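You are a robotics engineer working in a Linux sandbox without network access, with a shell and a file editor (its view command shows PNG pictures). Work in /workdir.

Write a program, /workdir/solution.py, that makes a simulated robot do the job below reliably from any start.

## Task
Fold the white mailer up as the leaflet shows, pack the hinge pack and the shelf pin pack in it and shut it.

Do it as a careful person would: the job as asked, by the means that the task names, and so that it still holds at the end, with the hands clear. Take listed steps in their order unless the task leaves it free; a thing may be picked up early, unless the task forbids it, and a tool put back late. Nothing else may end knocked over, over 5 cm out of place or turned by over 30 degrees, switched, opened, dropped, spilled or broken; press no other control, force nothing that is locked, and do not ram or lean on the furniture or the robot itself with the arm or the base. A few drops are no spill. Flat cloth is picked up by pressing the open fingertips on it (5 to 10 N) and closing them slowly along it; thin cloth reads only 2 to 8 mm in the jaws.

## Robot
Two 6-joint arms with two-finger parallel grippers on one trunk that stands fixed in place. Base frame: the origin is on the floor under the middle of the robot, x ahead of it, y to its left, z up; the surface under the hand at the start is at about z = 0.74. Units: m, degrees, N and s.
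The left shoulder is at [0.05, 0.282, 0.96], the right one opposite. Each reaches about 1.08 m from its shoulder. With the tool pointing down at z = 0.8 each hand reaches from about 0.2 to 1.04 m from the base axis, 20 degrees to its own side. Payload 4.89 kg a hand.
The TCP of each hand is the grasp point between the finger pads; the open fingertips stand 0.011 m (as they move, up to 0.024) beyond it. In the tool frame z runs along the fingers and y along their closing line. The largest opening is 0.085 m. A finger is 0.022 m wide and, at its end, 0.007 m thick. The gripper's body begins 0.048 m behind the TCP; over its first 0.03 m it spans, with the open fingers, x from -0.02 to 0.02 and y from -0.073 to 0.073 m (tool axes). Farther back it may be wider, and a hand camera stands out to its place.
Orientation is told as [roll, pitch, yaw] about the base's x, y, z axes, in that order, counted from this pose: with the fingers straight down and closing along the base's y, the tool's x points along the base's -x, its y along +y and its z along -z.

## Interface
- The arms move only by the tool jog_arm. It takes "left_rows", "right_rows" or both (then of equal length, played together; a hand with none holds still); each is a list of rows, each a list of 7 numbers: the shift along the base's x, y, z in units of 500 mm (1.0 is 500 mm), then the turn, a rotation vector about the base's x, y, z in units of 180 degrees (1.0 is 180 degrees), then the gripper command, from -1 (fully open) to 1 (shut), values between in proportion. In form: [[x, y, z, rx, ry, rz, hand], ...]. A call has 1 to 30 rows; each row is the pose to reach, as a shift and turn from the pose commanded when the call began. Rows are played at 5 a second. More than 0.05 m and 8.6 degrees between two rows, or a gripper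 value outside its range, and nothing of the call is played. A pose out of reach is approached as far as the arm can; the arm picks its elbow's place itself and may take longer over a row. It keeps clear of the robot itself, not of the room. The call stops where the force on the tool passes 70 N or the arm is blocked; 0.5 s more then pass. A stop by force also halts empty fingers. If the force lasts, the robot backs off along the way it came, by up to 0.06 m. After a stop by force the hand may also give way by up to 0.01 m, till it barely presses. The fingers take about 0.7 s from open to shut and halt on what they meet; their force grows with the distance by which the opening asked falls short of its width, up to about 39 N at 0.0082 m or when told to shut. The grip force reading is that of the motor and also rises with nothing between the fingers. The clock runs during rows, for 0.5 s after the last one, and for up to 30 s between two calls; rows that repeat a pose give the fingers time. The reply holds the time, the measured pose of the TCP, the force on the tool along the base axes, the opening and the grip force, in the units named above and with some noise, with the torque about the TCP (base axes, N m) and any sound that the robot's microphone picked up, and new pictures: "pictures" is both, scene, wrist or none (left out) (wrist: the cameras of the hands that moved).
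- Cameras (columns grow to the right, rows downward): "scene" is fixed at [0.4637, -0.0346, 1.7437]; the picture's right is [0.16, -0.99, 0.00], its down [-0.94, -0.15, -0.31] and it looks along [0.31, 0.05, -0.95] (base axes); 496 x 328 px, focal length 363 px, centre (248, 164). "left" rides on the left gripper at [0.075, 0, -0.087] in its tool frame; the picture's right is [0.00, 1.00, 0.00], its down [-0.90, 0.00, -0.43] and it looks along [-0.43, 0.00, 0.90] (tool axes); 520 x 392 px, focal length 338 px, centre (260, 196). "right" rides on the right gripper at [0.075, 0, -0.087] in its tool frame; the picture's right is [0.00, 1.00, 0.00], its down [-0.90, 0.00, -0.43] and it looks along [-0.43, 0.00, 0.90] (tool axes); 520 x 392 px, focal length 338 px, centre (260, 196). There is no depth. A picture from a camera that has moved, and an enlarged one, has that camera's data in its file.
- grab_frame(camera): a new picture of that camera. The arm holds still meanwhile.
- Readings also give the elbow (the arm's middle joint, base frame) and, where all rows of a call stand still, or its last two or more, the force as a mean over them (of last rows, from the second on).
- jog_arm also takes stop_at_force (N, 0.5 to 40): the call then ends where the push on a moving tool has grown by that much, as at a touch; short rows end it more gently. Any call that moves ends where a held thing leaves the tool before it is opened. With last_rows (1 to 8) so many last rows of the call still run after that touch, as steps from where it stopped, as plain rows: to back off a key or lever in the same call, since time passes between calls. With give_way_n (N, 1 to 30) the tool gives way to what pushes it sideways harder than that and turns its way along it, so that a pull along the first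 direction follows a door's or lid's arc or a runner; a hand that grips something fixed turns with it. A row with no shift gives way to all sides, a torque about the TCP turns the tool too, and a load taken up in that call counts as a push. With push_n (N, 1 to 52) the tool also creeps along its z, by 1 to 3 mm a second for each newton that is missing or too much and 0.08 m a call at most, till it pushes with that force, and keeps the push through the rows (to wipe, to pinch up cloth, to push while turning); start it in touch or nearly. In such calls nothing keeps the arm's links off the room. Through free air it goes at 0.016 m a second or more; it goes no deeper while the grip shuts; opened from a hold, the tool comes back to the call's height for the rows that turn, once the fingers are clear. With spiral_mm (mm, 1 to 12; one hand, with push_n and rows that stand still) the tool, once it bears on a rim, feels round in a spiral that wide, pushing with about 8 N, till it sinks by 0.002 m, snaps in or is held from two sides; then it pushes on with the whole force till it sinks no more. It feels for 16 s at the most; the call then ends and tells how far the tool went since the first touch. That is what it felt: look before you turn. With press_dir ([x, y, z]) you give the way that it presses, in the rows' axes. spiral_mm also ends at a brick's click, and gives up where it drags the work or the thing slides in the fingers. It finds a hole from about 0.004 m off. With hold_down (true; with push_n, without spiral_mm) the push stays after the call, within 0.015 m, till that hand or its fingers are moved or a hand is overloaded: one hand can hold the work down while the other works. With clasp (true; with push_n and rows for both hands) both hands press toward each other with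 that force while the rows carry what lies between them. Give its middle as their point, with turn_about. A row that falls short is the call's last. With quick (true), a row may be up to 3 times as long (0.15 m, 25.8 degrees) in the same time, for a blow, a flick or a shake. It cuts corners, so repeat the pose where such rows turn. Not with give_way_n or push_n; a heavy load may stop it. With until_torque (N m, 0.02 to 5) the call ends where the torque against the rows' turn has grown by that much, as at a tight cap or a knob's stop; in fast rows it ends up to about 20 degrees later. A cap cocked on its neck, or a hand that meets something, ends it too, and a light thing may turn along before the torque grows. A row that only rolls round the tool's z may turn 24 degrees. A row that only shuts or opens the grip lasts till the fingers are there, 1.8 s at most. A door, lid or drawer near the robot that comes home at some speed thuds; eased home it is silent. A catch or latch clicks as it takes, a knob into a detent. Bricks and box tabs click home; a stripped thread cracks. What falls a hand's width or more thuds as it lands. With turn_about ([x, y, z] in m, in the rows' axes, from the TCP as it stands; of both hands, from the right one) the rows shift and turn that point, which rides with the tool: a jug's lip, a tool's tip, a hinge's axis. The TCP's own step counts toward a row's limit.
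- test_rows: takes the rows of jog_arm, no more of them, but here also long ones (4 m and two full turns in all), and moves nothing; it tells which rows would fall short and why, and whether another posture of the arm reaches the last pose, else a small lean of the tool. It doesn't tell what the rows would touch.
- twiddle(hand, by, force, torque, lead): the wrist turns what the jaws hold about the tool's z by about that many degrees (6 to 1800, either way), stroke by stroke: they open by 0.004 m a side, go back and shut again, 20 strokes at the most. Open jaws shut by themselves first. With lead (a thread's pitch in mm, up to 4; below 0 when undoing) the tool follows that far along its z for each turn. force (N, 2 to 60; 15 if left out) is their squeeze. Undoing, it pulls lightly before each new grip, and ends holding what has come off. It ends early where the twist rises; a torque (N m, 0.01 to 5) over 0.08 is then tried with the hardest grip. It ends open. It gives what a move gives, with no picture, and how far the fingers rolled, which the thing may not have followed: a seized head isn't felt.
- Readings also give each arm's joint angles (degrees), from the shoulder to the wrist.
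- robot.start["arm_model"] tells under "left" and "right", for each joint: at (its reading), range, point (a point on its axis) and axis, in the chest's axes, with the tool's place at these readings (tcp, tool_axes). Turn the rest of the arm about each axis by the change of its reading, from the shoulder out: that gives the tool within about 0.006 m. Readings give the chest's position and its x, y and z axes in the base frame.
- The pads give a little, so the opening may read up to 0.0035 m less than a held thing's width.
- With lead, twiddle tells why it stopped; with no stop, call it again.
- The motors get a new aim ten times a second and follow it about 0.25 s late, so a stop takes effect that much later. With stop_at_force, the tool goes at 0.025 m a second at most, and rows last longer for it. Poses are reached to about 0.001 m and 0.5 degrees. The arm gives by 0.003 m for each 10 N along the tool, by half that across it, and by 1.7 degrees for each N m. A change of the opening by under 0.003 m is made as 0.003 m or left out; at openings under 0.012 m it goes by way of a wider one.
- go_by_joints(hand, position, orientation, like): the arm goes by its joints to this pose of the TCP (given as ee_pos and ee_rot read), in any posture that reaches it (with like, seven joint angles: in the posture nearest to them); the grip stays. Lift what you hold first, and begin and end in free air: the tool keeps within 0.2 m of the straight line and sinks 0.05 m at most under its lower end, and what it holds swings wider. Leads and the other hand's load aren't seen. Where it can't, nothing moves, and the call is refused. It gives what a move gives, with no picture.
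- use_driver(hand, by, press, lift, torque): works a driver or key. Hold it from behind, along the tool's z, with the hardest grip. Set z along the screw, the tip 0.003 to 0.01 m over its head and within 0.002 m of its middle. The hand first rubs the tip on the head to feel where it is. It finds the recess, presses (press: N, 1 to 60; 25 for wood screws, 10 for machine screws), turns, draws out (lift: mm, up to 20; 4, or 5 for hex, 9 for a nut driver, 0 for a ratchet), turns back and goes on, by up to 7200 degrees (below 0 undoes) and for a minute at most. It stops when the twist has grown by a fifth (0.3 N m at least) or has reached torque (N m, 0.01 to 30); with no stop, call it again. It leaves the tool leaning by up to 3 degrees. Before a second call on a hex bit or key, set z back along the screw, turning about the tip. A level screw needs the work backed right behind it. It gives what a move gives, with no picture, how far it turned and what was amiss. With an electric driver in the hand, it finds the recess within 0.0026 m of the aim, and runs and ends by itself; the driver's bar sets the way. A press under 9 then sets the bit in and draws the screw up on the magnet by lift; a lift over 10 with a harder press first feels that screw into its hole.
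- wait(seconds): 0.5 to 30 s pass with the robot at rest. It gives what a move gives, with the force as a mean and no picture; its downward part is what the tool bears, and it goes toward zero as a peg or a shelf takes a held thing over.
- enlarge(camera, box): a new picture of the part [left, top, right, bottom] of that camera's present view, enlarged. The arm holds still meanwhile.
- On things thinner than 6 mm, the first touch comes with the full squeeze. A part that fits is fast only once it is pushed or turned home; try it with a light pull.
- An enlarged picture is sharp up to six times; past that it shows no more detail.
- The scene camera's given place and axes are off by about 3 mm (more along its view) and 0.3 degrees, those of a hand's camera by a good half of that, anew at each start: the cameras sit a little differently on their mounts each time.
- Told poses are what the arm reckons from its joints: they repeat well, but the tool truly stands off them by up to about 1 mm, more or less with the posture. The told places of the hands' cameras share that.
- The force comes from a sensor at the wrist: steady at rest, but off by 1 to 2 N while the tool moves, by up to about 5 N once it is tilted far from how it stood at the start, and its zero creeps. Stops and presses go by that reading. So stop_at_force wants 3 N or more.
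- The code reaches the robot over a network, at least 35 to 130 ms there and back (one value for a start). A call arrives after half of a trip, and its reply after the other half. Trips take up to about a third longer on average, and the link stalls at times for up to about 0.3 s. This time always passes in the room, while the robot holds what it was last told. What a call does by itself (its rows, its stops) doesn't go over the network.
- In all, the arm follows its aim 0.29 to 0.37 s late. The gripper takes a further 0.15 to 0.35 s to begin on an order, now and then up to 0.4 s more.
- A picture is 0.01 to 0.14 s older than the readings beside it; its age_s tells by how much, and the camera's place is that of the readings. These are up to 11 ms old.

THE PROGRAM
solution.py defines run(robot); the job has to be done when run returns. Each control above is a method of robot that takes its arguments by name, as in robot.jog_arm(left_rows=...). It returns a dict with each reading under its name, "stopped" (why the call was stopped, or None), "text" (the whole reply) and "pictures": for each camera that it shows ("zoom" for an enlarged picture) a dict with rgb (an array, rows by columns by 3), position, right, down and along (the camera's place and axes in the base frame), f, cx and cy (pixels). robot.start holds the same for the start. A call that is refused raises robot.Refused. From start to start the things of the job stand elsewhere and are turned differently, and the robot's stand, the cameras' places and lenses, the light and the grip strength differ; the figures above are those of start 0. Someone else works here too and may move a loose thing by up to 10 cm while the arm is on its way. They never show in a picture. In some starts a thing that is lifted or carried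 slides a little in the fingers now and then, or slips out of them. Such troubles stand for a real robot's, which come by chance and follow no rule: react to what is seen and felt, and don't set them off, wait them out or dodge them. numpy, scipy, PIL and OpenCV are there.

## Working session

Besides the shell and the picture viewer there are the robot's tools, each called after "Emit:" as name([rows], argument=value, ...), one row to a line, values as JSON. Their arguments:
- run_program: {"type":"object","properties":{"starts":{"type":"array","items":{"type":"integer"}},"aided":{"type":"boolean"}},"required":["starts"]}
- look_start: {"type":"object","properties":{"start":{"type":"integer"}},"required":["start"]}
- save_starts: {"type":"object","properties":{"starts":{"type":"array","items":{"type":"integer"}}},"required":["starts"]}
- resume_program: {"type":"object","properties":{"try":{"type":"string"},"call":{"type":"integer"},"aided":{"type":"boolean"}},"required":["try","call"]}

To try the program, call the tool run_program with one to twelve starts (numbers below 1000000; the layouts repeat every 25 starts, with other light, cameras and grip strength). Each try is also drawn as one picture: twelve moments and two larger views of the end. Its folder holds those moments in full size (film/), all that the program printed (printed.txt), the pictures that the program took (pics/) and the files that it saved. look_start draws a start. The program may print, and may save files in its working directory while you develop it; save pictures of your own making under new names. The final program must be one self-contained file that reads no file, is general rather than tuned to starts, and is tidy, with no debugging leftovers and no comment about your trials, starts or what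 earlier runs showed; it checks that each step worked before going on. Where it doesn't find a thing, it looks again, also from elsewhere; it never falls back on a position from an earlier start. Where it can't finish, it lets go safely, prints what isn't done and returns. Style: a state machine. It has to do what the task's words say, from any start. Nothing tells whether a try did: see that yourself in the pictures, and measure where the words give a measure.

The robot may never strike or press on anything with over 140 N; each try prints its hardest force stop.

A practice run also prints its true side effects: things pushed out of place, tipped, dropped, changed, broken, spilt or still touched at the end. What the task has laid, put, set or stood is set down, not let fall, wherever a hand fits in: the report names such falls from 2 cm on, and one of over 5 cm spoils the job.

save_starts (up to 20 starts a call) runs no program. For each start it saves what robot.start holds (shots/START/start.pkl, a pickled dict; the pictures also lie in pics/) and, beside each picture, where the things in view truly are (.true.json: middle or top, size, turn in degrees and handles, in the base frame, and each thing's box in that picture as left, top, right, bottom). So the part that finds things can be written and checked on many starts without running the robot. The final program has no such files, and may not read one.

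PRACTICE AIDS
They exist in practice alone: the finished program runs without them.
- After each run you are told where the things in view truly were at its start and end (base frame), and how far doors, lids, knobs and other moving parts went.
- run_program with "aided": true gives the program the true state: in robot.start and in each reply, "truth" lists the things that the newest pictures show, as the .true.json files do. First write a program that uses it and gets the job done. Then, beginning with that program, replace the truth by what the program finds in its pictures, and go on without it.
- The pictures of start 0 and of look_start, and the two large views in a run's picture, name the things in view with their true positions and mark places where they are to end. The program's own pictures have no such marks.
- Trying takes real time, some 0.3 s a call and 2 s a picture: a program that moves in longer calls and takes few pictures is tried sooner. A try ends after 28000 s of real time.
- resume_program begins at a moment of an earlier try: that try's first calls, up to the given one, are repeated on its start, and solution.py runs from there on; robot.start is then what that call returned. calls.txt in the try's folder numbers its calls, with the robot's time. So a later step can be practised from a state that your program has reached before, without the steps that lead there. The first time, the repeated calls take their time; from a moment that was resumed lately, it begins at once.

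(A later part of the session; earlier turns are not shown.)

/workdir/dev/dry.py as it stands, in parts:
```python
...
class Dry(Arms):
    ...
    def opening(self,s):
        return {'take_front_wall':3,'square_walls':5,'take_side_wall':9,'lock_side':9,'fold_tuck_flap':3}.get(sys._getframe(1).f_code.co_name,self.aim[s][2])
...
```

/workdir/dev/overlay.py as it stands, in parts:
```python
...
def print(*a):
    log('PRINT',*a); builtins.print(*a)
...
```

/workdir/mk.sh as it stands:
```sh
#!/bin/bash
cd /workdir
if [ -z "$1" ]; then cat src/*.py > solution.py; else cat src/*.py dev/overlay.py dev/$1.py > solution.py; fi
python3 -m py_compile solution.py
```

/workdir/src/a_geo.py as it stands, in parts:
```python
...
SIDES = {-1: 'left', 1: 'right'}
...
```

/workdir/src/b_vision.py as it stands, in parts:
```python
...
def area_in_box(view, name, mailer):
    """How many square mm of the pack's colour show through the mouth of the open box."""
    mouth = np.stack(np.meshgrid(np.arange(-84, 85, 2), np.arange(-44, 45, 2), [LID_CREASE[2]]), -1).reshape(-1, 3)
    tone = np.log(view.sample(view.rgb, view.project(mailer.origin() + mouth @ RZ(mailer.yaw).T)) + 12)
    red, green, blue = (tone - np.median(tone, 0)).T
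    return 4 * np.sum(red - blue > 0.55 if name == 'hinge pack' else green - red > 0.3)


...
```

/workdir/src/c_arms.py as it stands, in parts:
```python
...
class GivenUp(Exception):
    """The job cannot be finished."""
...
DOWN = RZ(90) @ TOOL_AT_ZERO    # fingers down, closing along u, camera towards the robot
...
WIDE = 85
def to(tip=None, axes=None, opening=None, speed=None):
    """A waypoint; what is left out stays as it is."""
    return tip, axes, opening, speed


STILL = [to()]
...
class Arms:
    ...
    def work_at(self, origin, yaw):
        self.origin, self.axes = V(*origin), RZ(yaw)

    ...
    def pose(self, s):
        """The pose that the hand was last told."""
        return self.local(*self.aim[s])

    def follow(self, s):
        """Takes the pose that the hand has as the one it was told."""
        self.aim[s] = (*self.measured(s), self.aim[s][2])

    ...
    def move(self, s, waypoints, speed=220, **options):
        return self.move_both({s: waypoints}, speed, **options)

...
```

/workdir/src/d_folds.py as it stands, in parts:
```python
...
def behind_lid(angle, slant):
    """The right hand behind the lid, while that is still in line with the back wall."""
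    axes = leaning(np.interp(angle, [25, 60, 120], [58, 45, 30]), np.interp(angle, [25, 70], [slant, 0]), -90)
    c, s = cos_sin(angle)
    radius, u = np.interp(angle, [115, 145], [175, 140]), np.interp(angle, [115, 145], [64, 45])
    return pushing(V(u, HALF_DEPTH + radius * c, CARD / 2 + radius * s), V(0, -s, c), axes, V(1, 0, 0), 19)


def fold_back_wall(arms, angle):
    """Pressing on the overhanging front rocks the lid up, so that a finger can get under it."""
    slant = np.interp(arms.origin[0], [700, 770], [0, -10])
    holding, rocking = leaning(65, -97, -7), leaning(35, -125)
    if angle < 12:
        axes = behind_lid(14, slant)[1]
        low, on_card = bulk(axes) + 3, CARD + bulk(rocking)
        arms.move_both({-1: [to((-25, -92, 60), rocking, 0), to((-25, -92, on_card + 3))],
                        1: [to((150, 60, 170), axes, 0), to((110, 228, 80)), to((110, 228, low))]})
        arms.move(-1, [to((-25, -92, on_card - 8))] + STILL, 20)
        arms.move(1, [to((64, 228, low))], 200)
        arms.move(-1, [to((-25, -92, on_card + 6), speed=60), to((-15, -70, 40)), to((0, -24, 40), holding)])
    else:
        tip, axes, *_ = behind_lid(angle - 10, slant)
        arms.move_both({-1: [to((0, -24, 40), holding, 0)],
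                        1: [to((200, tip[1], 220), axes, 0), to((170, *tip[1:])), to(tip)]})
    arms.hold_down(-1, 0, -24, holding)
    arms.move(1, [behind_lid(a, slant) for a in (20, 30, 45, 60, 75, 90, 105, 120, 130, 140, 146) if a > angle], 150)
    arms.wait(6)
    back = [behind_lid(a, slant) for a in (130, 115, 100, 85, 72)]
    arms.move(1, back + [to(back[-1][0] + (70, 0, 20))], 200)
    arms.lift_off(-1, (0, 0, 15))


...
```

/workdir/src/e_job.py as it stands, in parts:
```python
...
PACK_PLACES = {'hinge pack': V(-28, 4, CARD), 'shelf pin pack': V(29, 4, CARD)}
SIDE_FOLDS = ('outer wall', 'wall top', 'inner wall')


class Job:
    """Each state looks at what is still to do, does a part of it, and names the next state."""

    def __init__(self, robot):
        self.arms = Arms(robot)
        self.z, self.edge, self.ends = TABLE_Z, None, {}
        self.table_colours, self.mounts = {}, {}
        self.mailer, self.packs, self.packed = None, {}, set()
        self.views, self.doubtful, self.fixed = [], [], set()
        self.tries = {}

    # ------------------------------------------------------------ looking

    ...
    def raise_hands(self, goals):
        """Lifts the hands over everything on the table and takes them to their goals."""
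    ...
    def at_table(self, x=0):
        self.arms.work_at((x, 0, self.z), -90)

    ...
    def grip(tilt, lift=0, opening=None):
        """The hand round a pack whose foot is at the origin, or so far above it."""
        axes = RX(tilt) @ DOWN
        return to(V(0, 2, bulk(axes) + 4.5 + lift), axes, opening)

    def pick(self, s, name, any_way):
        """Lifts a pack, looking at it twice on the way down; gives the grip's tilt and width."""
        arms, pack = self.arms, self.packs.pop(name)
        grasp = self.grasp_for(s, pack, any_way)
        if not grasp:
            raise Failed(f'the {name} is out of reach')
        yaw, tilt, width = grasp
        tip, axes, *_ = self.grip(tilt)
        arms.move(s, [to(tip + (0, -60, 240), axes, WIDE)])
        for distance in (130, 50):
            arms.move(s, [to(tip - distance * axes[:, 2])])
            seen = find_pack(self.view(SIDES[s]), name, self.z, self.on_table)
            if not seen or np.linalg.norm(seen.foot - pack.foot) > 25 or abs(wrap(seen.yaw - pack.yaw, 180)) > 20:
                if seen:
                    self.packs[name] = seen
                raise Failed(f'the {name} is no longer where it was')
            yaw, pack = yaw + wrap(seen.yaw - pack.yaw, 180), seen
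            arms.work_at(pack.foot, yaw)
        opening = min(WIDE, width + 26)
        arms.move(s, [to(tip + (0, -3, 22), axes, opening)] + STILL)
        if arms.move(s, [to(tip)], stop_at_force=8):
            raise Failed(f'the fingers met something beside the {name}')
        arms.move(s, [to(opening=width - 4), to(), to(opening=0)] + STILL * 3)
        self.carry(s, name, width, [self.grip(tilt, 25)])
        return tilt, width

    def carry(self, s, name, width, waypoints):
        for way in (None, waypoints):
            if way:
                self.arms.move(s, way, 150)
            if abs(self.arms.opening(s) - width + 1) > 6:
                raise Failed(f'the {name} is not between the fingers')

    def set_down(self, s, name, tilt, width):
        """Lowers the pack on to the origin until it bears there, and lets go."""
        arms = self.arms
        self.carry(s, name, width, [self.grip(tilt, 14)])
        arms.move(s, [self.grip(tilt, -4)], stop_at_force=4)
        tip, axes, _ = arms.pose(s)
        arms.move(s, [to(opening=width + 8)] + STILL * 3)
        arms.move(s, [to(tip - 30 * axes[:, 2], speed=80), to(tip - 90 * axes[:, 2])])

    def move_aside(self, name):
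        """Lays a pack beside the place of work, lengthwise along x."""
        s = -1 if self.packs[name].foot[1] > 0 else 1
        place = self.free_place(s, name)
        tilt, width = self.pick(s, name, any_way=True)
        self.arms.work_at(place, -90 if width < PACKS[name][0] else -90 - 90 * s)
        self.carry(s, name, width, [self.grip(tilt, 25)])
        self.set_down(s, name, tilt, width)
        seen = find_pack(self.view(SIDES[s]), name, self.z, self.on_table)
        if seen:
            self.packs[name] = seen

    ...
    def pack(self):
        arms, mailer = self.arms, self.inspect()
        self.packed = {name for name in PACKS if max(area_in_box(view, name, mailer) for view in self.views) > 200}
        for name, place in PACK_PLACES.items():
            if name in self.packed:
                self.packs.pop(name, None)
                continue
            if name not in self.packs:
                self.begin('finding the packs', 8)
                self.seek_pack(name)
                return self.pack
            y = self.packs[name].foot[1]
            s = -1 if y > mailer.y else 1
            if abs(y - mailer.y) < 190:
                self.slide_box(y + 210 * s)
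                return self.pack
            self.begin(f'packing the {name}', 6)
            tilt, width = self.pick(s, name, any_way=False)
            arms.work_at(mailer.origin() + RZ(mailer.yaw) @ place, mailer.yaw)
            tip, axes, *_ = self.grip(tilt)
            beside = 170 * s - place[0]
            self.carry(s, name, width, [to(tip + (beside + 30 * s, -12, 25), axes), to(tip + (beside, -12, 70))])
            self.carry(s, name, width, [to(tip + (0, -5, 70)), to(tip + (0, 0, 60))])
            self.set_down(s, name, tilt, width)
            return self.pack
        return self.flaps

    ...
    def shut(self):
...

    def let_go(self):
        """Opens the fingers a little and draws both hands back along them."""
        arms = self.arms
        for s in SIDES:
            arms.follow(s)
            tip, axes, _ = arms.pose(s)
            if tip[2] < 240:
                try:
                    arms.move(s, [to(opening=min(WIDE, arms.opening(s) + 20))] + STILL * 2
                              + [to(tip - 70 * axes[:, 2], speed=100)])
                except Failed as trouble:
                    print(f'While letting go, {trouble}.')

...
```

```bash
cd /workdir && python3 - <<'EOF'
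import re
p='src/d_folds.py'; s=open(p).read()
s=s.replace("[58, 45, 30]), np.interp(angle, [25, 70], [slant, 0]), -90)","[56, 45, 30]), np.interp(angle, [25, 70], [slant, 0]), 12)")
s=s.replace("np.interp(angle, [115, 145], [64, 45])","np.interp(angle, [115, 145], [70, 45])")
s=s.replace("arms.move(1, [to((64, 228, low))], 200)","arms.move(1, [to((70, 228, low))], 200)")
open(p,'w').write(s)
p='src/b_vision.py'; s=open(p).read()
s=s.replace("else green - red > 0.3)","else green - red > 0.22)")
open(p,'w').write(s)
p='src/e_job.py'; s=open(p).read()
s=s.replace("for view in self.views) > 200}","for view in self.views) > 100}")
open(p,'w').write(s)
EOF
python3 dev/dry.py; cat dev/chk.py
```

```text
edge 700 0
  fold_back_wall:19 right D=799 Dmin=628 sing=34 j7=69 at [110. 228.  11.]
  fold_back_wall:22 right D=806 Dmin=806 sing=35 j7=5 at [ 70. 228.  11.]
  fold_back_wall:29 right D=802 Dmin=587 sing=35 j7=8 at [ 70. 225.  27.]
  fold_back_wall:26 right D=795 Dmin=662 sing=36 j7=20 at [200. 214. 220.]
  shut_lid:237 right D=800 Dmin=623 sing=39 j7=150 at [30. 80. 30.]
  shut_lid:246 right D=800 Dmin=623 sing=39 j7=149 at [30. 80. 30.]
edge 700 25
  fold_back_wall:19 right D=803 Dmin=630 sing=34 j7=68 at [110. 228.  11.]
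  fold_back_wall:22 right D=812 Dmin=812 sing=36 j7=2 at [ 70. 228.  11.]
  fold_back_wall:29 right D=808 Dmin=597 sing=36 j7=6 at [ 70. 225.  27.]
  fold_back_wall:26 right D=798 Dmin=669 sing=36 j7=17 at [ 70. 214.  69.]
  fold_back_wall:29 right D=794 Dmin=597 sing=39 j7=6 at [ 70. 203.  89.]
  shut_lid:237 right D=803 Dmin=626 sing=39 j7=151 at [30. 80. 30.]
  shut_lid:246 right D=803 Dmin=626 sing=39 j7=151 at [30. 80. 30.]
edge 700 -25
  fold_back_wall:19 right D=796 Dmin=627 sing=34 j7=71 at [110. 228.  11.]
  fold_back_wall:22 right D=802 Dmin=802 sing=35 j7=7 at [ 70. 228.  11.]
  fold_back_wall:29 right D=798 Dmin=579 sing=35 j7=11 at [ 70. 225.  27.]
  fold_back_wall:26 right D=796 Dmin=656 sing=36 j7=23 at [200. 214. 220.]
  shut_lid:237 right D=798 Dmin=620 sing=40 j7=148 at [30. 80. 30.]
  shut_lid:246 right D=798 Dmin=620 sing=40 j7=148 at [30. 80. 30.]
edge 500 0
import builtins,cv2
exec(open('/workdir/dev/lib.py').read()); exec(open('/workdir/dev/model.py').read())
print=builtins.print
def prism(poly,hx,step=4):
    """poly in (y,s); s = distance back from the tip. surface points in tool axes, origin at tip"""
    pts=[]; poly=np.array(poly,float)
    for a,b in zip(poly,np.roll(poly,-1,0)):
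        for t in np.linspace(0,1,int(np.linalg.norm(b-a)/step)+2):
            q=a+(b-a)*t
            for x in np.linspace(-hx,hx,int(2*hx/step/1.5)+2): pts.append((x,q[0],-q[1]))
    return np.array(pts)
def hand(w):
    h=w/2; o=24-tipd(w); parts={}
    fy=h+7.7; phi=np.arcsin((fy-13.2)/57.5)+0.096
    cy,cs=30.6+31.8*np.cos(0.67-phi),107.7-31.8*np.sin(0.67-phi)-o
    for n,s in (('+',1),('-',-1)):
        m=lambda p:[(s*y,z) for y,z in p]
        parts['pad'+n]=prism(m([(h,0),(h+6.5,0),(h+7,5),(h+11,12),(h+14,37),(h,37.5)]),11,2.5)
        parts['link'+n]=np.vstack([prism(m([(h+2,38),(h+14,37),(h+31,47),(cy+6,cs-3),(cy+5,cs+5),(38,112-o),(20,100-o)]),13.5),
                                   prism(m([(h+2,41),(h+13,41),(19,102-o),(7,102-o)]),19.5)])
    parts['palm']=prism([(-20,72-o),(20,72-o),(42,102-o),(-42,102-o)],20)
    a=np.linspace(0,2*np.pi,30)
    parts['body']=np.array([(r*np.cos(t)*k,r*np.sin(t),-(s-o)) for s,r,k in [(102,42,.75),(110,42,.85),(120,42,.9),(135,40,.95),(150,38,1),(165,38,1),(180,40,1),(200,42,1),(220,45,1),(240,45,1),(260,58,1),(290,58,1),(320,58,1)] for t in a])
    c=prism([(-21,-3),(21,-3),(21,25),(-21,25)],18)@RY(-25.5).T+V(75,0,-111+o)
    parts['cam']=np.vstack([c,prism([(-12,128-o),(12,128-o),(12,140-o),(-12,140-o)],18)+V(52,0,0)])
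    return parts
def world(e): 
    p,R,w=e[:3]; return {k:q@R.T+V(*p) for k,q in hand(w).items()}
def polyd(q,poly):
    poly=np.array(poly,float); a=poly; b=np.roll(poly,-1,0); d=b-a
    t=np.clip(((q[:,None,:2]-a)*d).sum(2)/(d*d).sum(1),0,1)
    e=np.linalg.norm(q[:,None,:2]-a-t[...,None]*d,axis=2).min(1)
    ins=(((a[:,1]>q[:,1:2])!=(b[:,1]>q[:,1:2]))&(q[:,:1]<a[:,0]+(q[:,1:2]-a[:,1])*d[:,0]/np.where(d[:,1]==0,1e-9,d[:,1]))).sum(1)%2==1
    return np.hypot(np.where(ins,0,e),np.maximum(abs(q[:,2]-1.4)-1.4,0))
def clear(e,ang,skip=(),lim=15,other=None,table=True):
    W=world(e); T=placed(ang); out={}
    for k,q in W.items():
        if table and not k.startswith('pad'): out[k,'table']=q[:,2].min()
        for n,(R,t) in T.items():
            if k.startswith('pad') and n in skip: continue
            l=(q-t)@R; near=abs(l[:,2])<lim+3
            if near.any(): out[k,n]=polyd(l[near],PANELS[n][3]).min()
    if other is not None:
        from scipy.spatial import cKDTree
        out['hand','other']=cKDTree(np.vstack(list(world(other).values()))).query(np.vstack(list(W.values())))[0].min()
    return {k:v for k,v in out.items() if v<lim or k[1]=='other'}
def show(c):
    best={}
    for (k,n),v in c.items():
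        if v<best.get(n,(1e9,))[0]: best[n]=(v,k)
    return ' '.join(f'{n}:{k}={v:.0f}' for n,(v,k) in sorted(best.items(),key=lambda x:x[1][0]))
def draw(hands,ang,name='pics/a.png',s=1.3):
    ims=[]
    for ax in ((V(1,0,0),V(0,0,1)),(V(0,1,0),V(0,0,1)),(V(1,0,0),V(0,1,0))):
        im=np.full((520,620,3),255,np.uint8); f=lambda q:np.c_[310+s*q@ax[0],(480 if ax[1][2] else 300)-s*q@ax[1]].astype(np.int32)
        for e,col in zip(hands,((200,0,0),(0,0,200),(0,150,0))):
            for q in world(e).values():
                for p in f(q): cv2.circle(im,tuple(map(int,p)),0,col)
        for n,(R,t) in placed(ang).items(): cv2.polylines(im,[f(np.array([(u,v,1.4) for u,v in PANELS[n][3]])@R.T+t)],True,(0,0,0))
        ims.append(im)
    cv2.imwrite(name,np.hstack(ims))
Rd=tool((0,0,-1),(-1,0,0))
def ik(h,tip,R,w=0):
    """base frame; returns dict with elbow angle, wrist points"""
    s=1 if h=='left' else -1; o=V(60,420*s,960)
    P5=tip-R[:,2]*(242+tipd(w)); d=P5-o; r=np.hypot(*d[:2])
    az=np.arctan2(d[1],d[0])+s*np.arcsin(min(1,133.3/r))
    f=V(np.cos(az),np.sin(az),0); n=V(-f[1],f[0],0)
    c=np.cross(R[:,2],n); sing=np.degrees(np.arcsin(min(1,np.linalg.norm(c)))); a5=unit(c)
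    P4=P5-99.7*a5; e=P4-o; D=np.hypot(e@f,e[2])
    el=np.degrees(np.arccos(np.clip((D*D-425**2-392**2)/(2*425*392),-1,1)))
    j7=np.degrees(np.arctan2(np.cross(-a5,R[:,0])@-R[:,2],-a5@R[:,0]))
    return dict(D=D,el=el,sing=sing,j7=j7,P4=P4,P5=P5,P3=P4+s*n*127)
def reach(h,e,edge,yc=0,back=68):
    F=RZ(-90); k=ik(h,V(edge+back,yc,740)+F@V(*e[0]),F@e[1],e[2] if len(e)>2 else 0)
    return f"D{k['D']:.0f} sing{k['sing']:.0f} j7={k['j7']:.0f} P4={k['P4']-V(edge,yc,740)}"
```

```bash
cd /workdir && python3 - <<'EOF'
p='src/e_job.py'; s=open(p).read()
s=s.replace("""        self.views, self.doubtful, self.fixed = [], [], set()
        self.tries = {}
""","""        self.views, self.doubtful, self.fixed = [], [], set()
        self.tries, self.held = {}, None
        self.to_do = dict(STEPS)
""")
s=s.replace("""SIDE_FOLDS = ('outer wall', 'wall top', 'inner wall')
""","""SIDE_FOLDS = ('outer wall', 'wall top', 'inner wall')
STEPS = {'back_wall': 'raising the back wall', 'front_wall': 'raising the front wall', 'ears': 'folding the ears in',
         'side_walls': 'locking the side walls', 'pack': 'packing the packs', 'flaps': "folding the lid's flaps",
         'shut': 'shutting the lid'}
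""")
s=s.replace("""        arms.move(s, [to(opening=width - 4), to(), to(opening=0)] + STILL * 3)
        self.carry""","""        arms.move(s, [to(opening=width - 4), to(), to(opening=0)] + STILL * 3)
        self.held = s, tilt, pack.foot, yaw
        self.carry""")
s=s.replace("""        self.carry(s, name, width, [self.grip(tilt, 14)])
        arms.move(s, [self.grip(tilt, -4)], stop_at_force=4)
        tip, axes, _ = arms.pose(s)
        arms.move(s, [to(opening=width + 8)] + STILL * 3)
""","""        self.carry(s, name, width, [self.grip(tilt, 25)])
        arms.move(s, [self.grip(tilt, -4)], stop_at_force=4)
        tip, axes, _ = arms.pose(s)
        self.held = None
        arms.move(s, [to(opening=width + 8)] + STILL * 3)
""")
s=s.replace("""        self.carry(s, name, width, [self.grip(tilt, 25)])
        self.set_down(s, name, tilt, width)
        seen""","""        self.set_down(s, name, tilt, width)
        seen""")
i=s.index("    def let_go(self):")
s=s[:i]+'''    def put_back(self):
        """Lowers a pack that is still between the fingers on to the place that it was taken from."""
        arms, (s, tilt, foot, yaw), self.held = self.arms, self.held, None
        if arms.opening(s) > 12:
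            arms.move(s, [to((*arms.pose(s)[0][:2], 85))])
            arms.work_at(foot, yaw)
            arms.move(s, [self.grip(tilt, 75), self.grip(tilt, 30)], 150)
            arms.move(s, [self.grip(tilt, -4)], stop_at_force=4)

    def let_go(self):
        """Opens the fingers a little and draws both hands back along them."""
        arms, self.views = self.arms, []
        for s in SIDES:
            arms.follow(s)
        if self.held:
            with suppress(Failed):
                self.put_back()
        for s in SIDES:
            tip, axes, _ = arms.pose(s)
            if tip[2] < 240:
                with suppress(Failed):
                    arms.move(s, [to(opening=min(WIDE, arms.opening(s) + 20))] + STILL * 2
                              + [to(tip - 70 * axes[:, 2], speed=100)])

    def stand_clear(self):
        self.let_go()
        self.at_table()
        with suppress(Failed):
            self.raise_hands({s: to((300 * s, 450, 350), DOWN) for s in SIDES})

    def work(self):
        state, troubles = self.survey, 0
        while state:
            try:
                following = state()
            except (Failed, ValueError, cv2.error) as trouble:
                troubles += 1
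                print(f'In "{state.__name__}", {trouble}.')
                if troubles > 14:
                    raise GivenUp('too many steps went wrong')
                self.let_go()
            else:
                if following not in (state, self.align):
                    self.to_do.pop(state.__name__, None)
                state = following


def run(robot):
    job = Job(robot)
    try:
        job.work()
        print('The mailer is folded, packed and shut.')
    except GivenUp as reason:
        job.stand_clear()
        print(f'Given up, since {reason}. Not done: {", ".join(job.to_do.values())}.')
'''
open(p,'w').write(s)
EOF
./mk.sh vis; python3 dev/dry.py | tail -3
```

```text
  shut_lid:237 right D=798 Dmin=620 sing=40 j7=148 at [30. 80. 30.]
  shut_lid:246 right D=798 Dmin=620 sing=40 j7=148 at [30. 80. 30.]
edge 500 0
```

Emit:
run_program(starts=[37,7,9,14,18,13], aided=true)

```text
start 37: the program ran to its end; ended at 560 s after 274 calls; force stops 0; side effects: none; picture: runs/046_start37/film.png
truly, at the start (base frame, m): white mailer middle [0.885, -0.054, 0.741], turned 96.0 degrees; hinge pack middle [0.834, 0.224, 0.749], turned 30.0 degrees; white mailer inside top [0.881, -0.054, 0.743], turned 96.0 degrees; shelf pin pack middle [0.883, -0.341, 0.749], turned -64.0 degrees; white mailer left lid wing middle [0.743, -0.176, 0.741], turned to 0.0 degrees (shut 90.0, open 0.0); white mailer tuck flap middle [0.66, -0.078, 0.741], turned to -0.0 degrees (shut 90.0, open 0.0); white mailer left back ear middle [0.822, -0.178, 0.741], turned to 0.0 degrees (shut 90.0, open 0.0); white mailer lid middle [0.732, -0.07, 0.741], turned to -0.0 degrees (shut 90.0, open 0.0); white mailer right lid wing middle [0.72,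 0.035, 0.741], turned to 0.0 degrees (shut 90.0, open 0.0); white mailer back wall middle [0.808, -0.062, 0.741], turned to -0.0 degrees (shut 90.0, open 0.0); white mailer right back ear middle [0.797, 0.055, 0.741], turned to 0.0 degrees (shut 90.0, open 0.0); white mailer left inner wall middle [0.905, -0.236, 0.741], turned to -0.0 degrees (shut 90.0, open 0.0); white mailer left wall top middle [0.902, -0.208, 0.741], turned to -0.0 degrees (shut 90.0, open 0.0); white mailer right inner wall middle [0.866, 0.129, 0.741], turned to 0.0 degrees (shut 90.0, open 0.0); white mailer left outer wall middle [0.899, -0.178, 0.741], turned to -0.0 degrees (shut 90.0, open 0.0); white mailer right wall top middle [0.869, 0.1, 0.741], turned to -0.0 degrees (shut 90.0, open 0.0)
truly, at the end (base frame, m): white mailer middle [0.767, -0.004, 0.741], turned -89.0 degrees; white mailer right wall top middle [0.768, -0.099, 0.795], turned to 85.1 degrees (shut 90.0, open 0.0); white mailer lid middle [0.768, -0.004, 0.792], turned to 91.4 degrees (shut 90.0, open 0.0); white mailer right lid wing middle [0.769, -0.089, 0.773], turned to 94.1 degrees (shut 90.0, open 0.0); white mailer right inner wall middle [0.768, -0.095, 0.769], turned to 94.1 degrees (shut 90.0, open 0.0); white mailer right outer wall middle [0.768, -0.102, 0.768], turned to 89.5 degrees (shut 90.0, open 0.0); white mailer left wall top middle [0.766, 0.091, 0.795], turned to 88.0 degrees (shut 90.0, open 0.0); white mailer front wall middle [0.715, -0.004, 0.768], turned to 89.2 degrees (shut 90.0, open 0.0); white mailer tuck flap middle [0.718, -0.004, 0.767], turned to 88.1 degrees (shut 90.0, open 0.0); white mailer left front ear middle [0.737, 0.091, 0.767], turned to 89.4 degrees (shut 90.0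, open 0.0); white mailer back wall middle [0.818, -0.003, 0.768], turned to 91.2 degrees (shut 90.0, open 0.0); white mailer left lid wing middle [0.767, 0.081, 0.773], turned to 96.7 degrees (shut 90.0, open 0.0); white mailer left inner wall middle [0.766, 0.088, 0.769], turned to 91.3 degrees (shut 90.0, open 0.0); white mailer left outer wall middle [0.766, 0.095, 0.768], turned to 89.5 degrees (shut 90.0, open 0.0)
truly, parts that move: white mailer left lid wing turns from 90 (shut) to 0 (open) degrees: 0 at the start, 0 to 165.4 on the way, 96.7 at the end; white mailer tuck flap turns from 90 (shut) to 0 (open) degrees: -0 at the start, -5 to 114.6 on the way, 88.1 at the end; white mailer left back ear turns from 90 (shut) to 0 (open) degrees: 0 at the start, -6.6 to 162.9 on the way, 89.4 at the end; white mailer lid turns from 90 (shut) to 0 (open) degrees: -0 at the start, -29.6 to 91.4 on the way, 91.4 at the end; white mailer right lid wing turns from 90 (shut) to 0 (open) degrees: 0 at the start, 0 to 161.2 on the way, 94.1 at the end; white mailer back wall turns from 90 (shut) to 0 (open) degrees: -0 at the start, -0 to 137.9 on the way, 91.2 at the end; white mailer right back ear turns from 90 (shut) to 0 (open) degrees: 0 at the start, -6.6 to 160.8 on the way, 89.4 at the end; white mailer left inner wall turns from 90 (shut) to 0 (open) degrees: -0 at the start, -0 to 109.8 on the way, 91.3 at the end
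The mailer is folded, packed and shut.

start 7: the program ran to its end; ended at 524 s after 260 calls; force stops 0; side effects: none; picture: runs/046_start7/film.png
truly, at the start (base frame, m): white mailer middle [0.591, 0.133, 0.741], turned -89.0 degrees; hinge pack middle [0.771, 0.345, 0.749], turned 156.0 degrees; white mailer inside top [0.595, 0.134, 0.743], turned -89.0 degrees; shelf pin pack middle [0.861, -0.042, 0.749], turned 48.0 degrees; white mailer left inner wall middle [0.588, 0.317, 0.741], turned to 0.0 degrees (shut 90.0, open 0.0); white mailer left wall top middle [0.589, 0.288, 0.741], turned to 0.0 degrees (shut 90.0, open 0.0); white mailer left outer wall middle [0.589, 0.258, 0.741], turned to -0.0 degrees (shut 90.0, open 0.0); white mailer left front ear middle [0.513, 0.25, 0.741], turned to -0.0 degrees (shut 90.0, open 0.0); white mailer left back ear middle [0.666, 0.252, 0.741], turned to 0.0 degrees (shut 90.0, open 0.0); white mailer left lid wing middle [0.745, 0.242, 0.741], turned to 0.0 degrees (shut 90.0, open 0.0); white mailer right inner wall middle [0.594, -0.05, 0.741], turned to 0.0 degrees (shut 90.0, open 0.0); white mailer right wall top middle [0.593, -0.021, 0.741], turned to 0.0 degrees (shut 90.0, open 0.0); white mailer right outer wall middle [0.593, 0.008, 0.741], turned to -0.0 degrees (shut 90.0, open 0.0); white mailer front wall middle [0.513, 0.132, 0.741], turned to -0.0 degrees (shut 90.0, open 0.0); white mailer right front ear middle [0.516, 0.015, 0.741], turned to -0.0 degrees (shut 90.0, open 0.0); white mailer back wall middle [0.669, 0.135, 0.741], turned to -0.0 degrees (shut 90.0, open 0.0)
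truly, at the end (base frame, m): white mailer middle [0.588, 0.014, 0.741], turned -90.0 degrees; hinge pack middle [0.593, 0.042, 0.752], turned 179.0 degrees; white mailer right wall top middle [0.588, -0.081, 0.795], turned to 88.4 degrees (shut 90.0, open 0.0); white mailer lid middle [0.588, 0.014, 0.792], turned to 91.3 degrees (shut 90.0, open 0.0); white mailer right lid wing middle [0.588, -0.073, 0.773], turned to 91.9 degrees (shut 90.0, open 0.0); white mailer right inner wall middle [0.588, -0.078, 0.769], turned to 90.8 degrees (shut 90.0, open 0.0); white mailer right outer wall middle [0.588, -0.085, 0.768], turned to 89.5 degrees (shut 90.0, open 0.0); white mailer left wall top middle [0.588, 0.109, 0.794], turned to 90.8 degrees (shut 90.0, open 0.0); white mailer front wall middle [0.536, 0.014, 0.768], turned to 89.1 degrees (shut 90.0, open 0.0); white mailer tuck flap middle [0.539, 0.014, 0.767], turned to 88.2 degrees (shut 90.0, open 0.0); white mailer left front ear middle [0.559, 0.109, 0.767], turned to 89.4 degrees (shut 90.0, open 0.0); white mailer left lid wing middle [0.589, 0.099, 0.773], turned to 95.3 degrees (shut 90.0, open 0.0); white mailer back wall middle [0.639, 0.014, 0.768], turned to 91.4 degrees (shut 90.0, open 0.0); white mailer left inner wall middle [0.588, 0.105, 0.769], turned to 88.4 degrees (shut 90.0, open 0.0); white mailer left outer wall middle [0.588, 0.112, 0.768], turned to 89.5 degrees (shut 90.0, open 0.0)
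truly, parts that move: white mailer left inner wall turns from 90 (shut) to 0 (open) degrees: 0 at the start, 0 to 109 on the way, 88.4 at the end; white mailer left wall top turns from 90 (shut) to 0 (open) degrees: 0 at the start, 0 to 98.8 on the way, 90.8 at the end; white mailer left outer wall turns from 90 (shut) to 0 (open) degrees: -0 at the start, -0 to 90.5 on the way, 89.5 at the end; white mailer left front ear turns from 90 (shut) to 0 (open) degrees: -0 at the start, -0.5 to 166.8 on the way, 89.4 at the end; white mailer left back ear turns from 90 (shut) to 0 (open) degrees: 0 at the start, -6.2 to 162.4 on the way, 89.4 at the end; white mailer left lid wing turns from 90 (shut) to 0 (open) degrees: 0 at the start, 0 to 162.9 on the way, 95.3 at the end; white mailer right inner wall turns from 90 (shut) to 0 (open) degrees: 0 at the start, 0 to 109.7 on the way, 90.8 at the end; white mailer right wall top turns from 90 (shut) to 0 (open) degrees: 0 at the start, 0 to 98.7 on the way, 88.4 at the end
In "pack", the shelf pin pack is no longer where it was.
The mailer is folded, packed and shut.

start 9: the program ran to its end; ended at 542 s after 296 calls; force stops 0; side effects: none; picture: runs/046_start9/film.png
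truly, at the start (base frame, m): white mailer middle [0.766, 0.036, 0.741], turned 79.0 degrees; hinge pack middle [0.827, 0.521, 0.749], turned -104.0 degrees; white mailer inside top [0.762, 0.037, 0.743], turned 79.0 degrees; shelf pin pack middle [0.986, -0.082, 0.749], turned -33.0 degrees; white mailer left back ear middle [0.668, -0.064, 0.741], turned to 0.0 degrees (shut 90.0, open 0.0); white mailer left inner wall middle [0.73, -0.144, 0.741], turned to 0.0 degrees (shut 90.0, open 0.0); white mailer left wall top middle [0.736, -0.115, 0.741], turned to 0.0 degrees (shut 90.0, open 0.0); white mailer left lid wing middle [0.593, -0.037, 0.741], turned to 0.0 degrees (shut 90.0, open 0.0); white mailer left outer wall middle [0.742, -0.086, 0.741], turned to -0.0 degrees (shut 90.0, open 0.0); white mailer left front ear middle [0.819, -0.093, 0.741], turned to -0.0 degrees (shut 90.0, open 0.0); white mailer back wall middle [0.69, 0.052, 0.741], turned to -0.0 degrees (shut 90.0, open 0.0); white mailer lid middle [0.615, 0.067, 0.741], turned to -0.0 degrees (shut 90.0, open 0.0); white mailer tuck flap middle [0.543, 0.081, 0.741], turned to -0.0 degrees (shut 90.0, open 0.0); white mailer front wall middle [0.843, 0.021, 0.741], turned to 0.0 degrees (shut 90.0, open 0.0); white mailer right lid wing middle [0.635, 0.171, 0.741], turned to 0.0 degrees (shut 90.0, open 0.0); white mailer right back ear middle [0.714, 0.166, 0.741], turned to 0.0 degrees (shut 90.0, open 0.0)
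truly, at the end (base frame, m): white mailer middle [0.603, 0.268, 0.741], turned -138.0 degrees; hinge pack middle [0.626, 0.286, 0.752], turned 134.0 degrees; white mailer inside top [0.606, 0.265, 0.743], turned -138.0 degrees; shelf pin pack middle [0.651, 0.099, 0.749], turned 0.0 degrees; white mailer tuck flap middle [0.634, 0.234, 0.917], turned to -0.9 degrees (shut 90.0, open 0.0); white mailer right lid wing middle [0.557, 0.161, 0.845], turned to 1.3 degrees (shut 90.0, open 0.0); white mailer lid middle [0.636, 0.232, 0.844], turned to 1.4 degrees (shut 90.0, open 0.0); white mailer right wall top middle [0.532, 0.204, 0.795], turned to 82.6 degrees (shut 90.0, open 0.0); white mailer front wall middle [0.568, 0.306, 0.768], turned to 90.1 degrees (shut 90.0, open 0.0); white mailer right inner wall middle [0.535, 0.207, 0.77], turned to 96.5 degrees (shut 90.0, open 0.0); white mailer right outer wall middle [0.53, 0.202, 0.768], turned to 89.5 degrees (shut 90.0, open 0.0); white mailer left lid wing middle [0.714, 0.304, 0.845], turned to 1.0 degrees (shut 90.0, open 0.0); white mailer left wall top middle [0.674, 0.332, 0.794], turned to 92.8 degrees (shut 90.0, open 0.0); white mailer back wall middle [0.637, 0.23, 0.768], turned to 90.9 degrees (shut 90.0, open 0.0); white mailer left inner wall middle [0.671, 0.329, 0.768], turned to 86.4 degrees (shut 90.0, open 0.0); white mailer left outer wall middle [0.676, 0.334, 0.768], turned to 89.5 degrees (shut 90.0, open 0.0)
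truly, parts that move: white mailer left back ear turns from 90 (shut) to 0 (open) degrees: 0 at the start, -7.5 to 161.6 on the way, 89.4 at the end; white mailer left inner wall turns from 90 (shut) to 0 (open) degrees: 0 at the start, 0 to 108.9 on the way, 86.4 at the end; white mailer left wall top turns from 90 (shut) to 0 (open) degrees: 0 at the start, 0 to 98.3 on the way, 92.8 at the end; white mailer left lid wing turns from 90 (shut) to 0 (open) degrees: 0 at the start, 0 to 1.4 on the way, 1 at the end; white mailer left outer wall turns from 90 (shut) to 0 (open) degrees: -0 at the start, -0 to 90.5 on the way, 89.5 at the end; white mailer left front ear turns from 90 (shut) to 0 (open) degrees: -0 at the start, -0.4 to 164.5 on the way, 89.4 at the end; white mailer back wall turns from 90 (shut) to 0 (open) degrees: -0 at the start, -0 to 138.3 on the way, 90.9 at the end; white mailer lid turns from 90 (shut) to 0 (open) degrees: -0 at the start, -0 to 13.6 on the way, 1.4 at the end
In "pack", the mailer is not seen where it should be.
In "pack", the mailer is not seen where it should be.
In "pack", the mailer is not seen where it should be.
In "pack", the mailer is not seen where it should be.
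In "pack", the mailer is not seen where it should be.
In "pack", the mailer is not seen where it should be.
In "pack", the mailer is not seen where it should be.
In "pack", the mailer is not seen where it should be.
In "pack", the mailer is not seen where it should be.
In "pack", the mailer is not seen where it should be.
In "pack", the mailer is not seen where it should be.
In "pack", the mailer is not seen where it should be.
In "pack", the mailer is not seen where it should be.
In "pack", the mailer is not seen where it should be.
In "pack", the mailer is not seen where it should be.
Given up, since too many steps went wrong. Not done: packing the packs, folding the lid's flaps, shutting the lid.

start 14: the program ran to its end; ended at 953 s after 268 calls; force stops 1, the hardest at 70 N; side effects: mailer back is still touched; mailer right side is still touched; mailer right inner is still touched; picture: runs/046_start14/film.png
truly, at the start (base frame, m): white mailer middle [0.871, 0.059, 0.741], turned 116.0 degrees; hinge pack middle [0.863, 0.273, 0.749], turned 118.0 degrees; white mailer inside top [0.868, 0.057, 0.743], turned 116.0 degrees; shelf pin pack middle [0.832, -0.308, 0.749], turned 62.0 degrees; white mailer right inner wall middle [0.79, 0.223, 0.741], turned to 0.0 degrees (shut 90.0, open 0.0); white mailer right wall top middle [0.802, 0.197, 0.741], turned to -0.0 degrees (shut 90.0, open 0.0); white mailer right back ear middle [0.751, 0.13, 0.741], turned to 0.0 degrees (shut 90.0, open 0.0); white mailer right outer wall middle [0.816, 0.171, 0.741], turned to -0.0 degrees (shut 90.0, open 0.0); white mailer tuck flap middle [0.668, -0.042, 0.741], turned to -0.0 degrees (shut 90.0, open 0.0); white mailer right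 lid wing middle [0.685, 0.085, 0.741], turned to 0.0 degrees (shut 90.0, open 0.0); white mailer right front ear middle [0.888, 0.198, 0.741], turned to -0.0 degrees (shut 90.0, open 0.0); white mailer left lid wing middle [0.779, -0.105, 0.741], turned to 0.0 degrees (shut 90.0, open 0.0); white mailer lid middle [0.733, -0.01, 0.741], turned to -0.0 degrees (shut 90.0, open 0.0); white mailer back wall middle [0.801, 0.024, 0.741], turned to -0.0 degrees (shut 90.0, open 0.0)
truly, at the end (base frame, m): white mailer middle [0.392, -0.205, 1.075], turned -90.0 degrees; hinge pack middle [0.711, 0.385, 0.749], turned 180.0 degrees; white mailer inside top [0.396, -0.205, 1.075], turned -90.0 degrees; shelf pin pack middle [0.708, -0.385, 0.749], turned 0.0 degrees; white mailer right wall top middle [0.413, -0.3, 1.125], turned to 57.8 degrees (shut 90.0, open 0.0); white mailer right inner wall middle [0.404, -0.297, 1.102], turned to 121.5 degrees (shut 90.0, open 0.0); white mailer right outer wall middle [0.402, -0.303, 1.099], turned to 90.5 degrees (shut 90.0, open 0.0); white mailer right lid wing middle [0.496, -0.311, 1.142], turned to -0.8 degrees (shut 90.0, open 0.0); white mailer back wall middle [0.454, -0.205, 1.078], turned to 79.8 degrees (shut 90.0, open 0.0); white mailer lid middle [0.494, -0.205, 1.143], turned to -0.0 degrees (shut 90.0, open 0.0); white mailer front wall middle [0.351, -0.206, 1.119], turned to 82.6 degrees (shut 90.0, open 0.0); white mailer tuck flap middle [0.533, -0.206, 1.204], turned to -0.3 degrees (shut 90.0, open 0.0); white mailer left back ear middle [0.434, -0.109, 1.09], turned to 87.7 degrees (shut 90.0, open 0.0); white mailer left lid wing middle [0.494, -0.099, 1.144], turned to 0.7 degrees (shut 90.0, open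 0.0); white mailer left outer wall middle [0.391, -0.08, 1.074], turned to -4.5 degrees (shut 90.0, open 0.0); white mailer left front ear middle [0.352, -0.089, 1.119], turned to 6.2 degrees (shut 90.0, open 0.0)
truly, parts that move: white mailer right inner wall turns from 90 (shut) to 0 (open) degrees: 0 at the start, 0 to 128.3 on the way, 121.5 at the end; white mailer right wall top turns from 90 (shut) to 0 (open) degrees: -0 at the start, -0.2 to 68.6 on the way, 57.8 at the end; white mailer right back ear turns from 90 (shut) to 0 (open) degrees: 0 at the start, -6.3 to 160.5 on the way, 90 at the end; white mailer right outer wall turns from 90 (shut) to 0 (open) degrees: -0 at the start, -0.1 to 90.7 on the way, 90.5 at the end; white mailer tuck flap turns from 90 (shut) to 0 (open) degrees: -0 at the start, -4.9 to 0.3 on the way, -0.3 at the end; white mailer right lid wing turns from 90 (shut) to 0 (open) degrees: 0 at the start, -1.5 to 1.3 on the way, -0.8 at the end; white mailer right front ear turns from 90 (shut) to 0 (open) degrees: -0 at the start, -1.4 to 163.9 on the way, 89.9 at the end; white mailer left lid wing turns from 90 (shut) to 0 (open) degrees: 0 at the start, 0 to 6.7 on the way, 0.7 at the end
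In "align", a move was stopped: stopped in row 13 (left hand): the force on the tool passed its limit at 70 N (the readings are from after the stop); the commanded pose is now the measured one.
In "side_walls", the right tab did not click home.
In "side_walls", the mailer is not seen where it should be.
In "side_walls", the mailer is not seen where it should be.
In "side_walls", the mailer is not seen where it should be.
In "side_walls", the mailer is not seen where it should be.
In "side_walls", the mailer is not seen where it should be.
In "side_walls", the mailer is not seen where it should be.
In "side_walls", the mailer is not seen where it should be.
In "side_walls", the mailer is not seen where it should be.
In "side_walls", the mailer is not seen where it should be.
In "side_walls", the mailer is not seen where it should be.
In "side_walls", the mailer is not seen where it should be.
In "side_walls", the mailer is not seen where it should be.
In "side_walls", the mailer is not seen where it should be.
Given up, since too many steps went wrong. Not done: locking the side walls, packing the packs, folding the lid's flaps, shutting the lid.

start 18: the program ran to its end; ended at 533 s after 253 calls; force stops 0; side effects: none; picture: runs/046_start18/film.png
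truly, at the start (base frame, m): white mailer middle [0.702, -0.038, 0.741], turned -103.0 degrees; hinge pack middle [0.733, 0.225, 0.749], turned 97.0 degrees; white mailer inside top [0.706, -0.039, 0.743], turned -103.0 degrees; shelf pin pack middle [0.804, -0.248, 0.749], turned 54.0 degrees; white mailer right inner wall middle [0.661, -0.217, 0.741], turned to 0.0 degrees (shut 90.0, open 0.0); white mailer right wall top middle [0.668, -0.189, 0.741], turned to -0.0 degrees (shut 90.0, open 0.0); white mailer right front ear middle [0.601, -0.135, 0.741], turned to -0.0 degrees (shut 90.0, open 0.0); white mailer right outer wall middle [0.674, -0.16, 0.741], turned to -0.0 degrees (shut 90.0, open 0.0); white mailer left inner wall middle [0.744, 0.141, 0.741], turned to 0.0 degrees (shut 90.0, open 0.0); white mailer left wall top middle [0.737, 0.113, 0.741], turned to -0.0 degrees (shut 90.0, open 0.0); white mailer left front ear middle [0.654, 0.094, 0.741], turned to -0.0 degrees (shut 90.0, open 0.0); white mailer left outer wall middle [0.731, 0.084, 0.741], turned to -0.0 degrees (shut 90.0, open 0.0); white mailer right back ear middle [0.751, -0.169, 0.741], turned to 0.0 degrees (shut 90.0, open 0.0); white mailer left back ear middle [0.803, 0.059, 0.741], turned to 0.0 degrees (shut 90.0, open 0.0); white mailer front wall middle [0.627, -0.02, 0.741], turned to 0.0 degrees (shut 90.0, open 0.0); white mailer right lid wing middle [0.83, -0.176, 0.741], turned to 0.0 degrees (shut 90.0, open 0.0)
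truly, at the end (base frame, m): white mailer middle [0.595, -0.003, 0.741], turned -94.0 degrees; white mailer right wall top middle [0.589, -0.098, 0.795], turned to 86.6 degrees (shut 90.0, open 0.0); white mailer lid middle [0.596, -0.003, 0.792], turned to 91.4 degrees (shut 90.0, open 0.0); white mailer right lid wing middle [0.59, -0.088, 0.773], turned to 94.9 degrees (shut 90.0, open 0.0); white mailer right inner wall middle [0.589, -0.094, 0.769], turned to 92.6 degrees (shut 90.0, open 0.0); white mailer right outer wall middle [0.589, -0.101, 0.768], turned to 89.5 degrees (shut 90.0, open 0.0); white mailer left wall top middle [0.601, 0.092, 0.794], turned to 92.4 degrees (shut 90.0, open 0.0); white mailer front wall middle [0.543, 0.0, 0.768], turned to 89.2 degrees (shut 90.0, open 0.0); white mailer tuck flap middle [0.546, 0.0, 0.767], turned to 88.1 degrees (shut 90.0, open 0.0); white mailer left front ear middle [0.572, 0.094, 0.767], turned to 89.4 degrees (shut 90.0, open 0.0); white mailer back wall middle [0.646, -0.006, 0.768], turned to 91.3 degrees (shut 90.0, open 0.0); white mailer left lid wing middle [0.601, 0.082, 0.773], turned to 96.7 degrees (shut 90.0, open 0.0); white mailer left inner wall middle [0.601, 0.088, 0.769], turned to 86.8 degrees (shut 90.0, open 0.0); white mailer left outer wall middle [0.601, 0.095, 0.768], turned to 89.5 degrees (shut 90.0, open 0.0)
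truly, parts that move: white mailer right inner wall turns from 90 (shut) to 0 (open) degrees: 0 at the start, 0 to 109.7 on the way, 92.6 at the end; white mailer right wall top turns from 90 (shut) to 0 (open) degrees: -0 at the start, -0 to 98.8 on the way, 86.6 at the end; white mailer right front ear turns from 90 (shut) to 0 (open) degrees: -0 at the start, -0.3 to 162.6 on the way, 89.4 at the end; white mailer right outer wall turns from 90 (shut) to 0 (open) degrees: -0 at the start, -0 to 90.5 on the way, 89.5 at the end; white mailer left inner wall turns from 90 (shut) to 0 (open) degrees: 0 at the start, 0 to 109.6 on the way, 86.8 at the end; white mailer left wall top turns from 90 (shut) to 0 (open) degrees: -0 at the start, -0 to 98.8 on the way, 92.4 at the end; white mailer left front ear turns from 90 (shut) to 0 (open) degrees: -0 at the start, -0.3 to 164.7 on the way, 89.4 at the end; white mailer left outer wall turns from 90 (shut) to 0 (open) degrees: -0 at the start, -0 to 90.5 on the way, 89.5 at the end
The mailer is folded, packed and shut.

start 13: the program ran to its end; ended at 505 s after 253 calls; force stops 0; side effects: none; picture: runs/046_start13/film.png
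truly, at the start (base frame, m): white mailer middle [0.737, 0.029, 0.741], turned -81.0 degrees; hinge pack middle [0.849, 0.255, 0.749], turned 135.0 degrees; white mailer inside top [0.741, 0.03, 0.743], turned -81.0 degrees; shelf pin pack middle [0.965, -0.186, 0.749], turned 160.0 degrees
truly, at the end (base frame, m): white mailer middle [0.693, -0.001, 0.741], turned -88.0 degrees; shelf pin pack middle [0.698, -0.03, 0.752], turned -178.0 degrees; white mailer right wall top middle [0.696, -0.096, 0.794], turned to 91.3 degrees (shut 90.0, open 0.0); white mailer lid middle [0.694, -0.001, 0.792], turned to 91.5 degrees (shut 90.0, open 0.0); white mailer right lid wing middle [0.696, -0.086, 0.773], turned to 93.6 degrees (shut 90.0, open 0.0); white mailer right inner wall middle [0.696, -0.092, 0.769], turned to 87.9 degrees (shut 90.0, open 0.0); white mailer right outer wall middle [0.696, -0.099, 0.768], turned to 89.5 degrees (shut 90.0, open 0.0); white mailer left wall top middle [0.69, 0.095, 0.794], turned to 91.3 degrees (shut 90.0, open 0.0); white mailer front wall middle [0.641, -0.002, 0.768], turned to 89.3 degrees (shut 90.0, open 0.0); white mailer tuck flap middle [0.644, -0.002, 0.767], turned to 88.0 degrees (shut 90.0, open 0.0); white mailer left front ear middle [0.661, 0.094, 0.767], turned to 89.4 degrees (shut 90.0, open 0.0); white mailer back wall middle [0.744, 0.001, 0.768], turned to 91.2 degrees (shut 90.0, open 0.0); white mailer left lid wing middle [0.691, 0.085, 0.773], turned to 95.6 degrees (shut 90.0, open 0.0); white mailer left inner wall middle [0.69, 0.091, 0.769], turned to 88.0 degrees (shut 90.0, open 0.0); white mailer left outer wall middle [0.69, 0.098, 0.768], turned to 89.5 degrees (shut 90.0, open 0.0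)
truly, parts that move: white mailer left inner wall turns from 90 (shut) to 0 (open) degrees: 0 at the start, 0 to 109.8 on the way, 88 at the end; white mailer left wall top turns from 90 (shut) to 0 (open) degrees: -0 at the start, -0 to 98.2 on the way, 91.3 at the end; white mailer left outer wall turns from 90 (shut) to 0 (open) degrees: -0 at the start, -0 to 90.5 on the way, 89.5 at the end; white mailer left front ear turns from 90 (shut) to 0 (open) degrees: -0 at the start, -1.4 to 163.8 on the way, 89.4 at the end; white mailer right inner wall turns from 90 (shut) to 0 (open) degrees: 0 at the start, 0 to 109.4 on the way, 87.9 at the end; white mailer left back ear turns from 90 (shut) to 0 (open) degrees: 0 at the start, -6.4 to 161.5 on the way, 89.4 at the end; white mailer right wall top turns from 90 (shut) to 0 (open) degrees: -0 at the start, -0 to 98.2 on the way, 91.3 at the end; white mailer left lid wing turns from 90 (shut) to 0 (open) degrees: 0 at the start, 0 to 163.5 on the way, 95.6 at the end
The mailer is folded, packed and shut.
```

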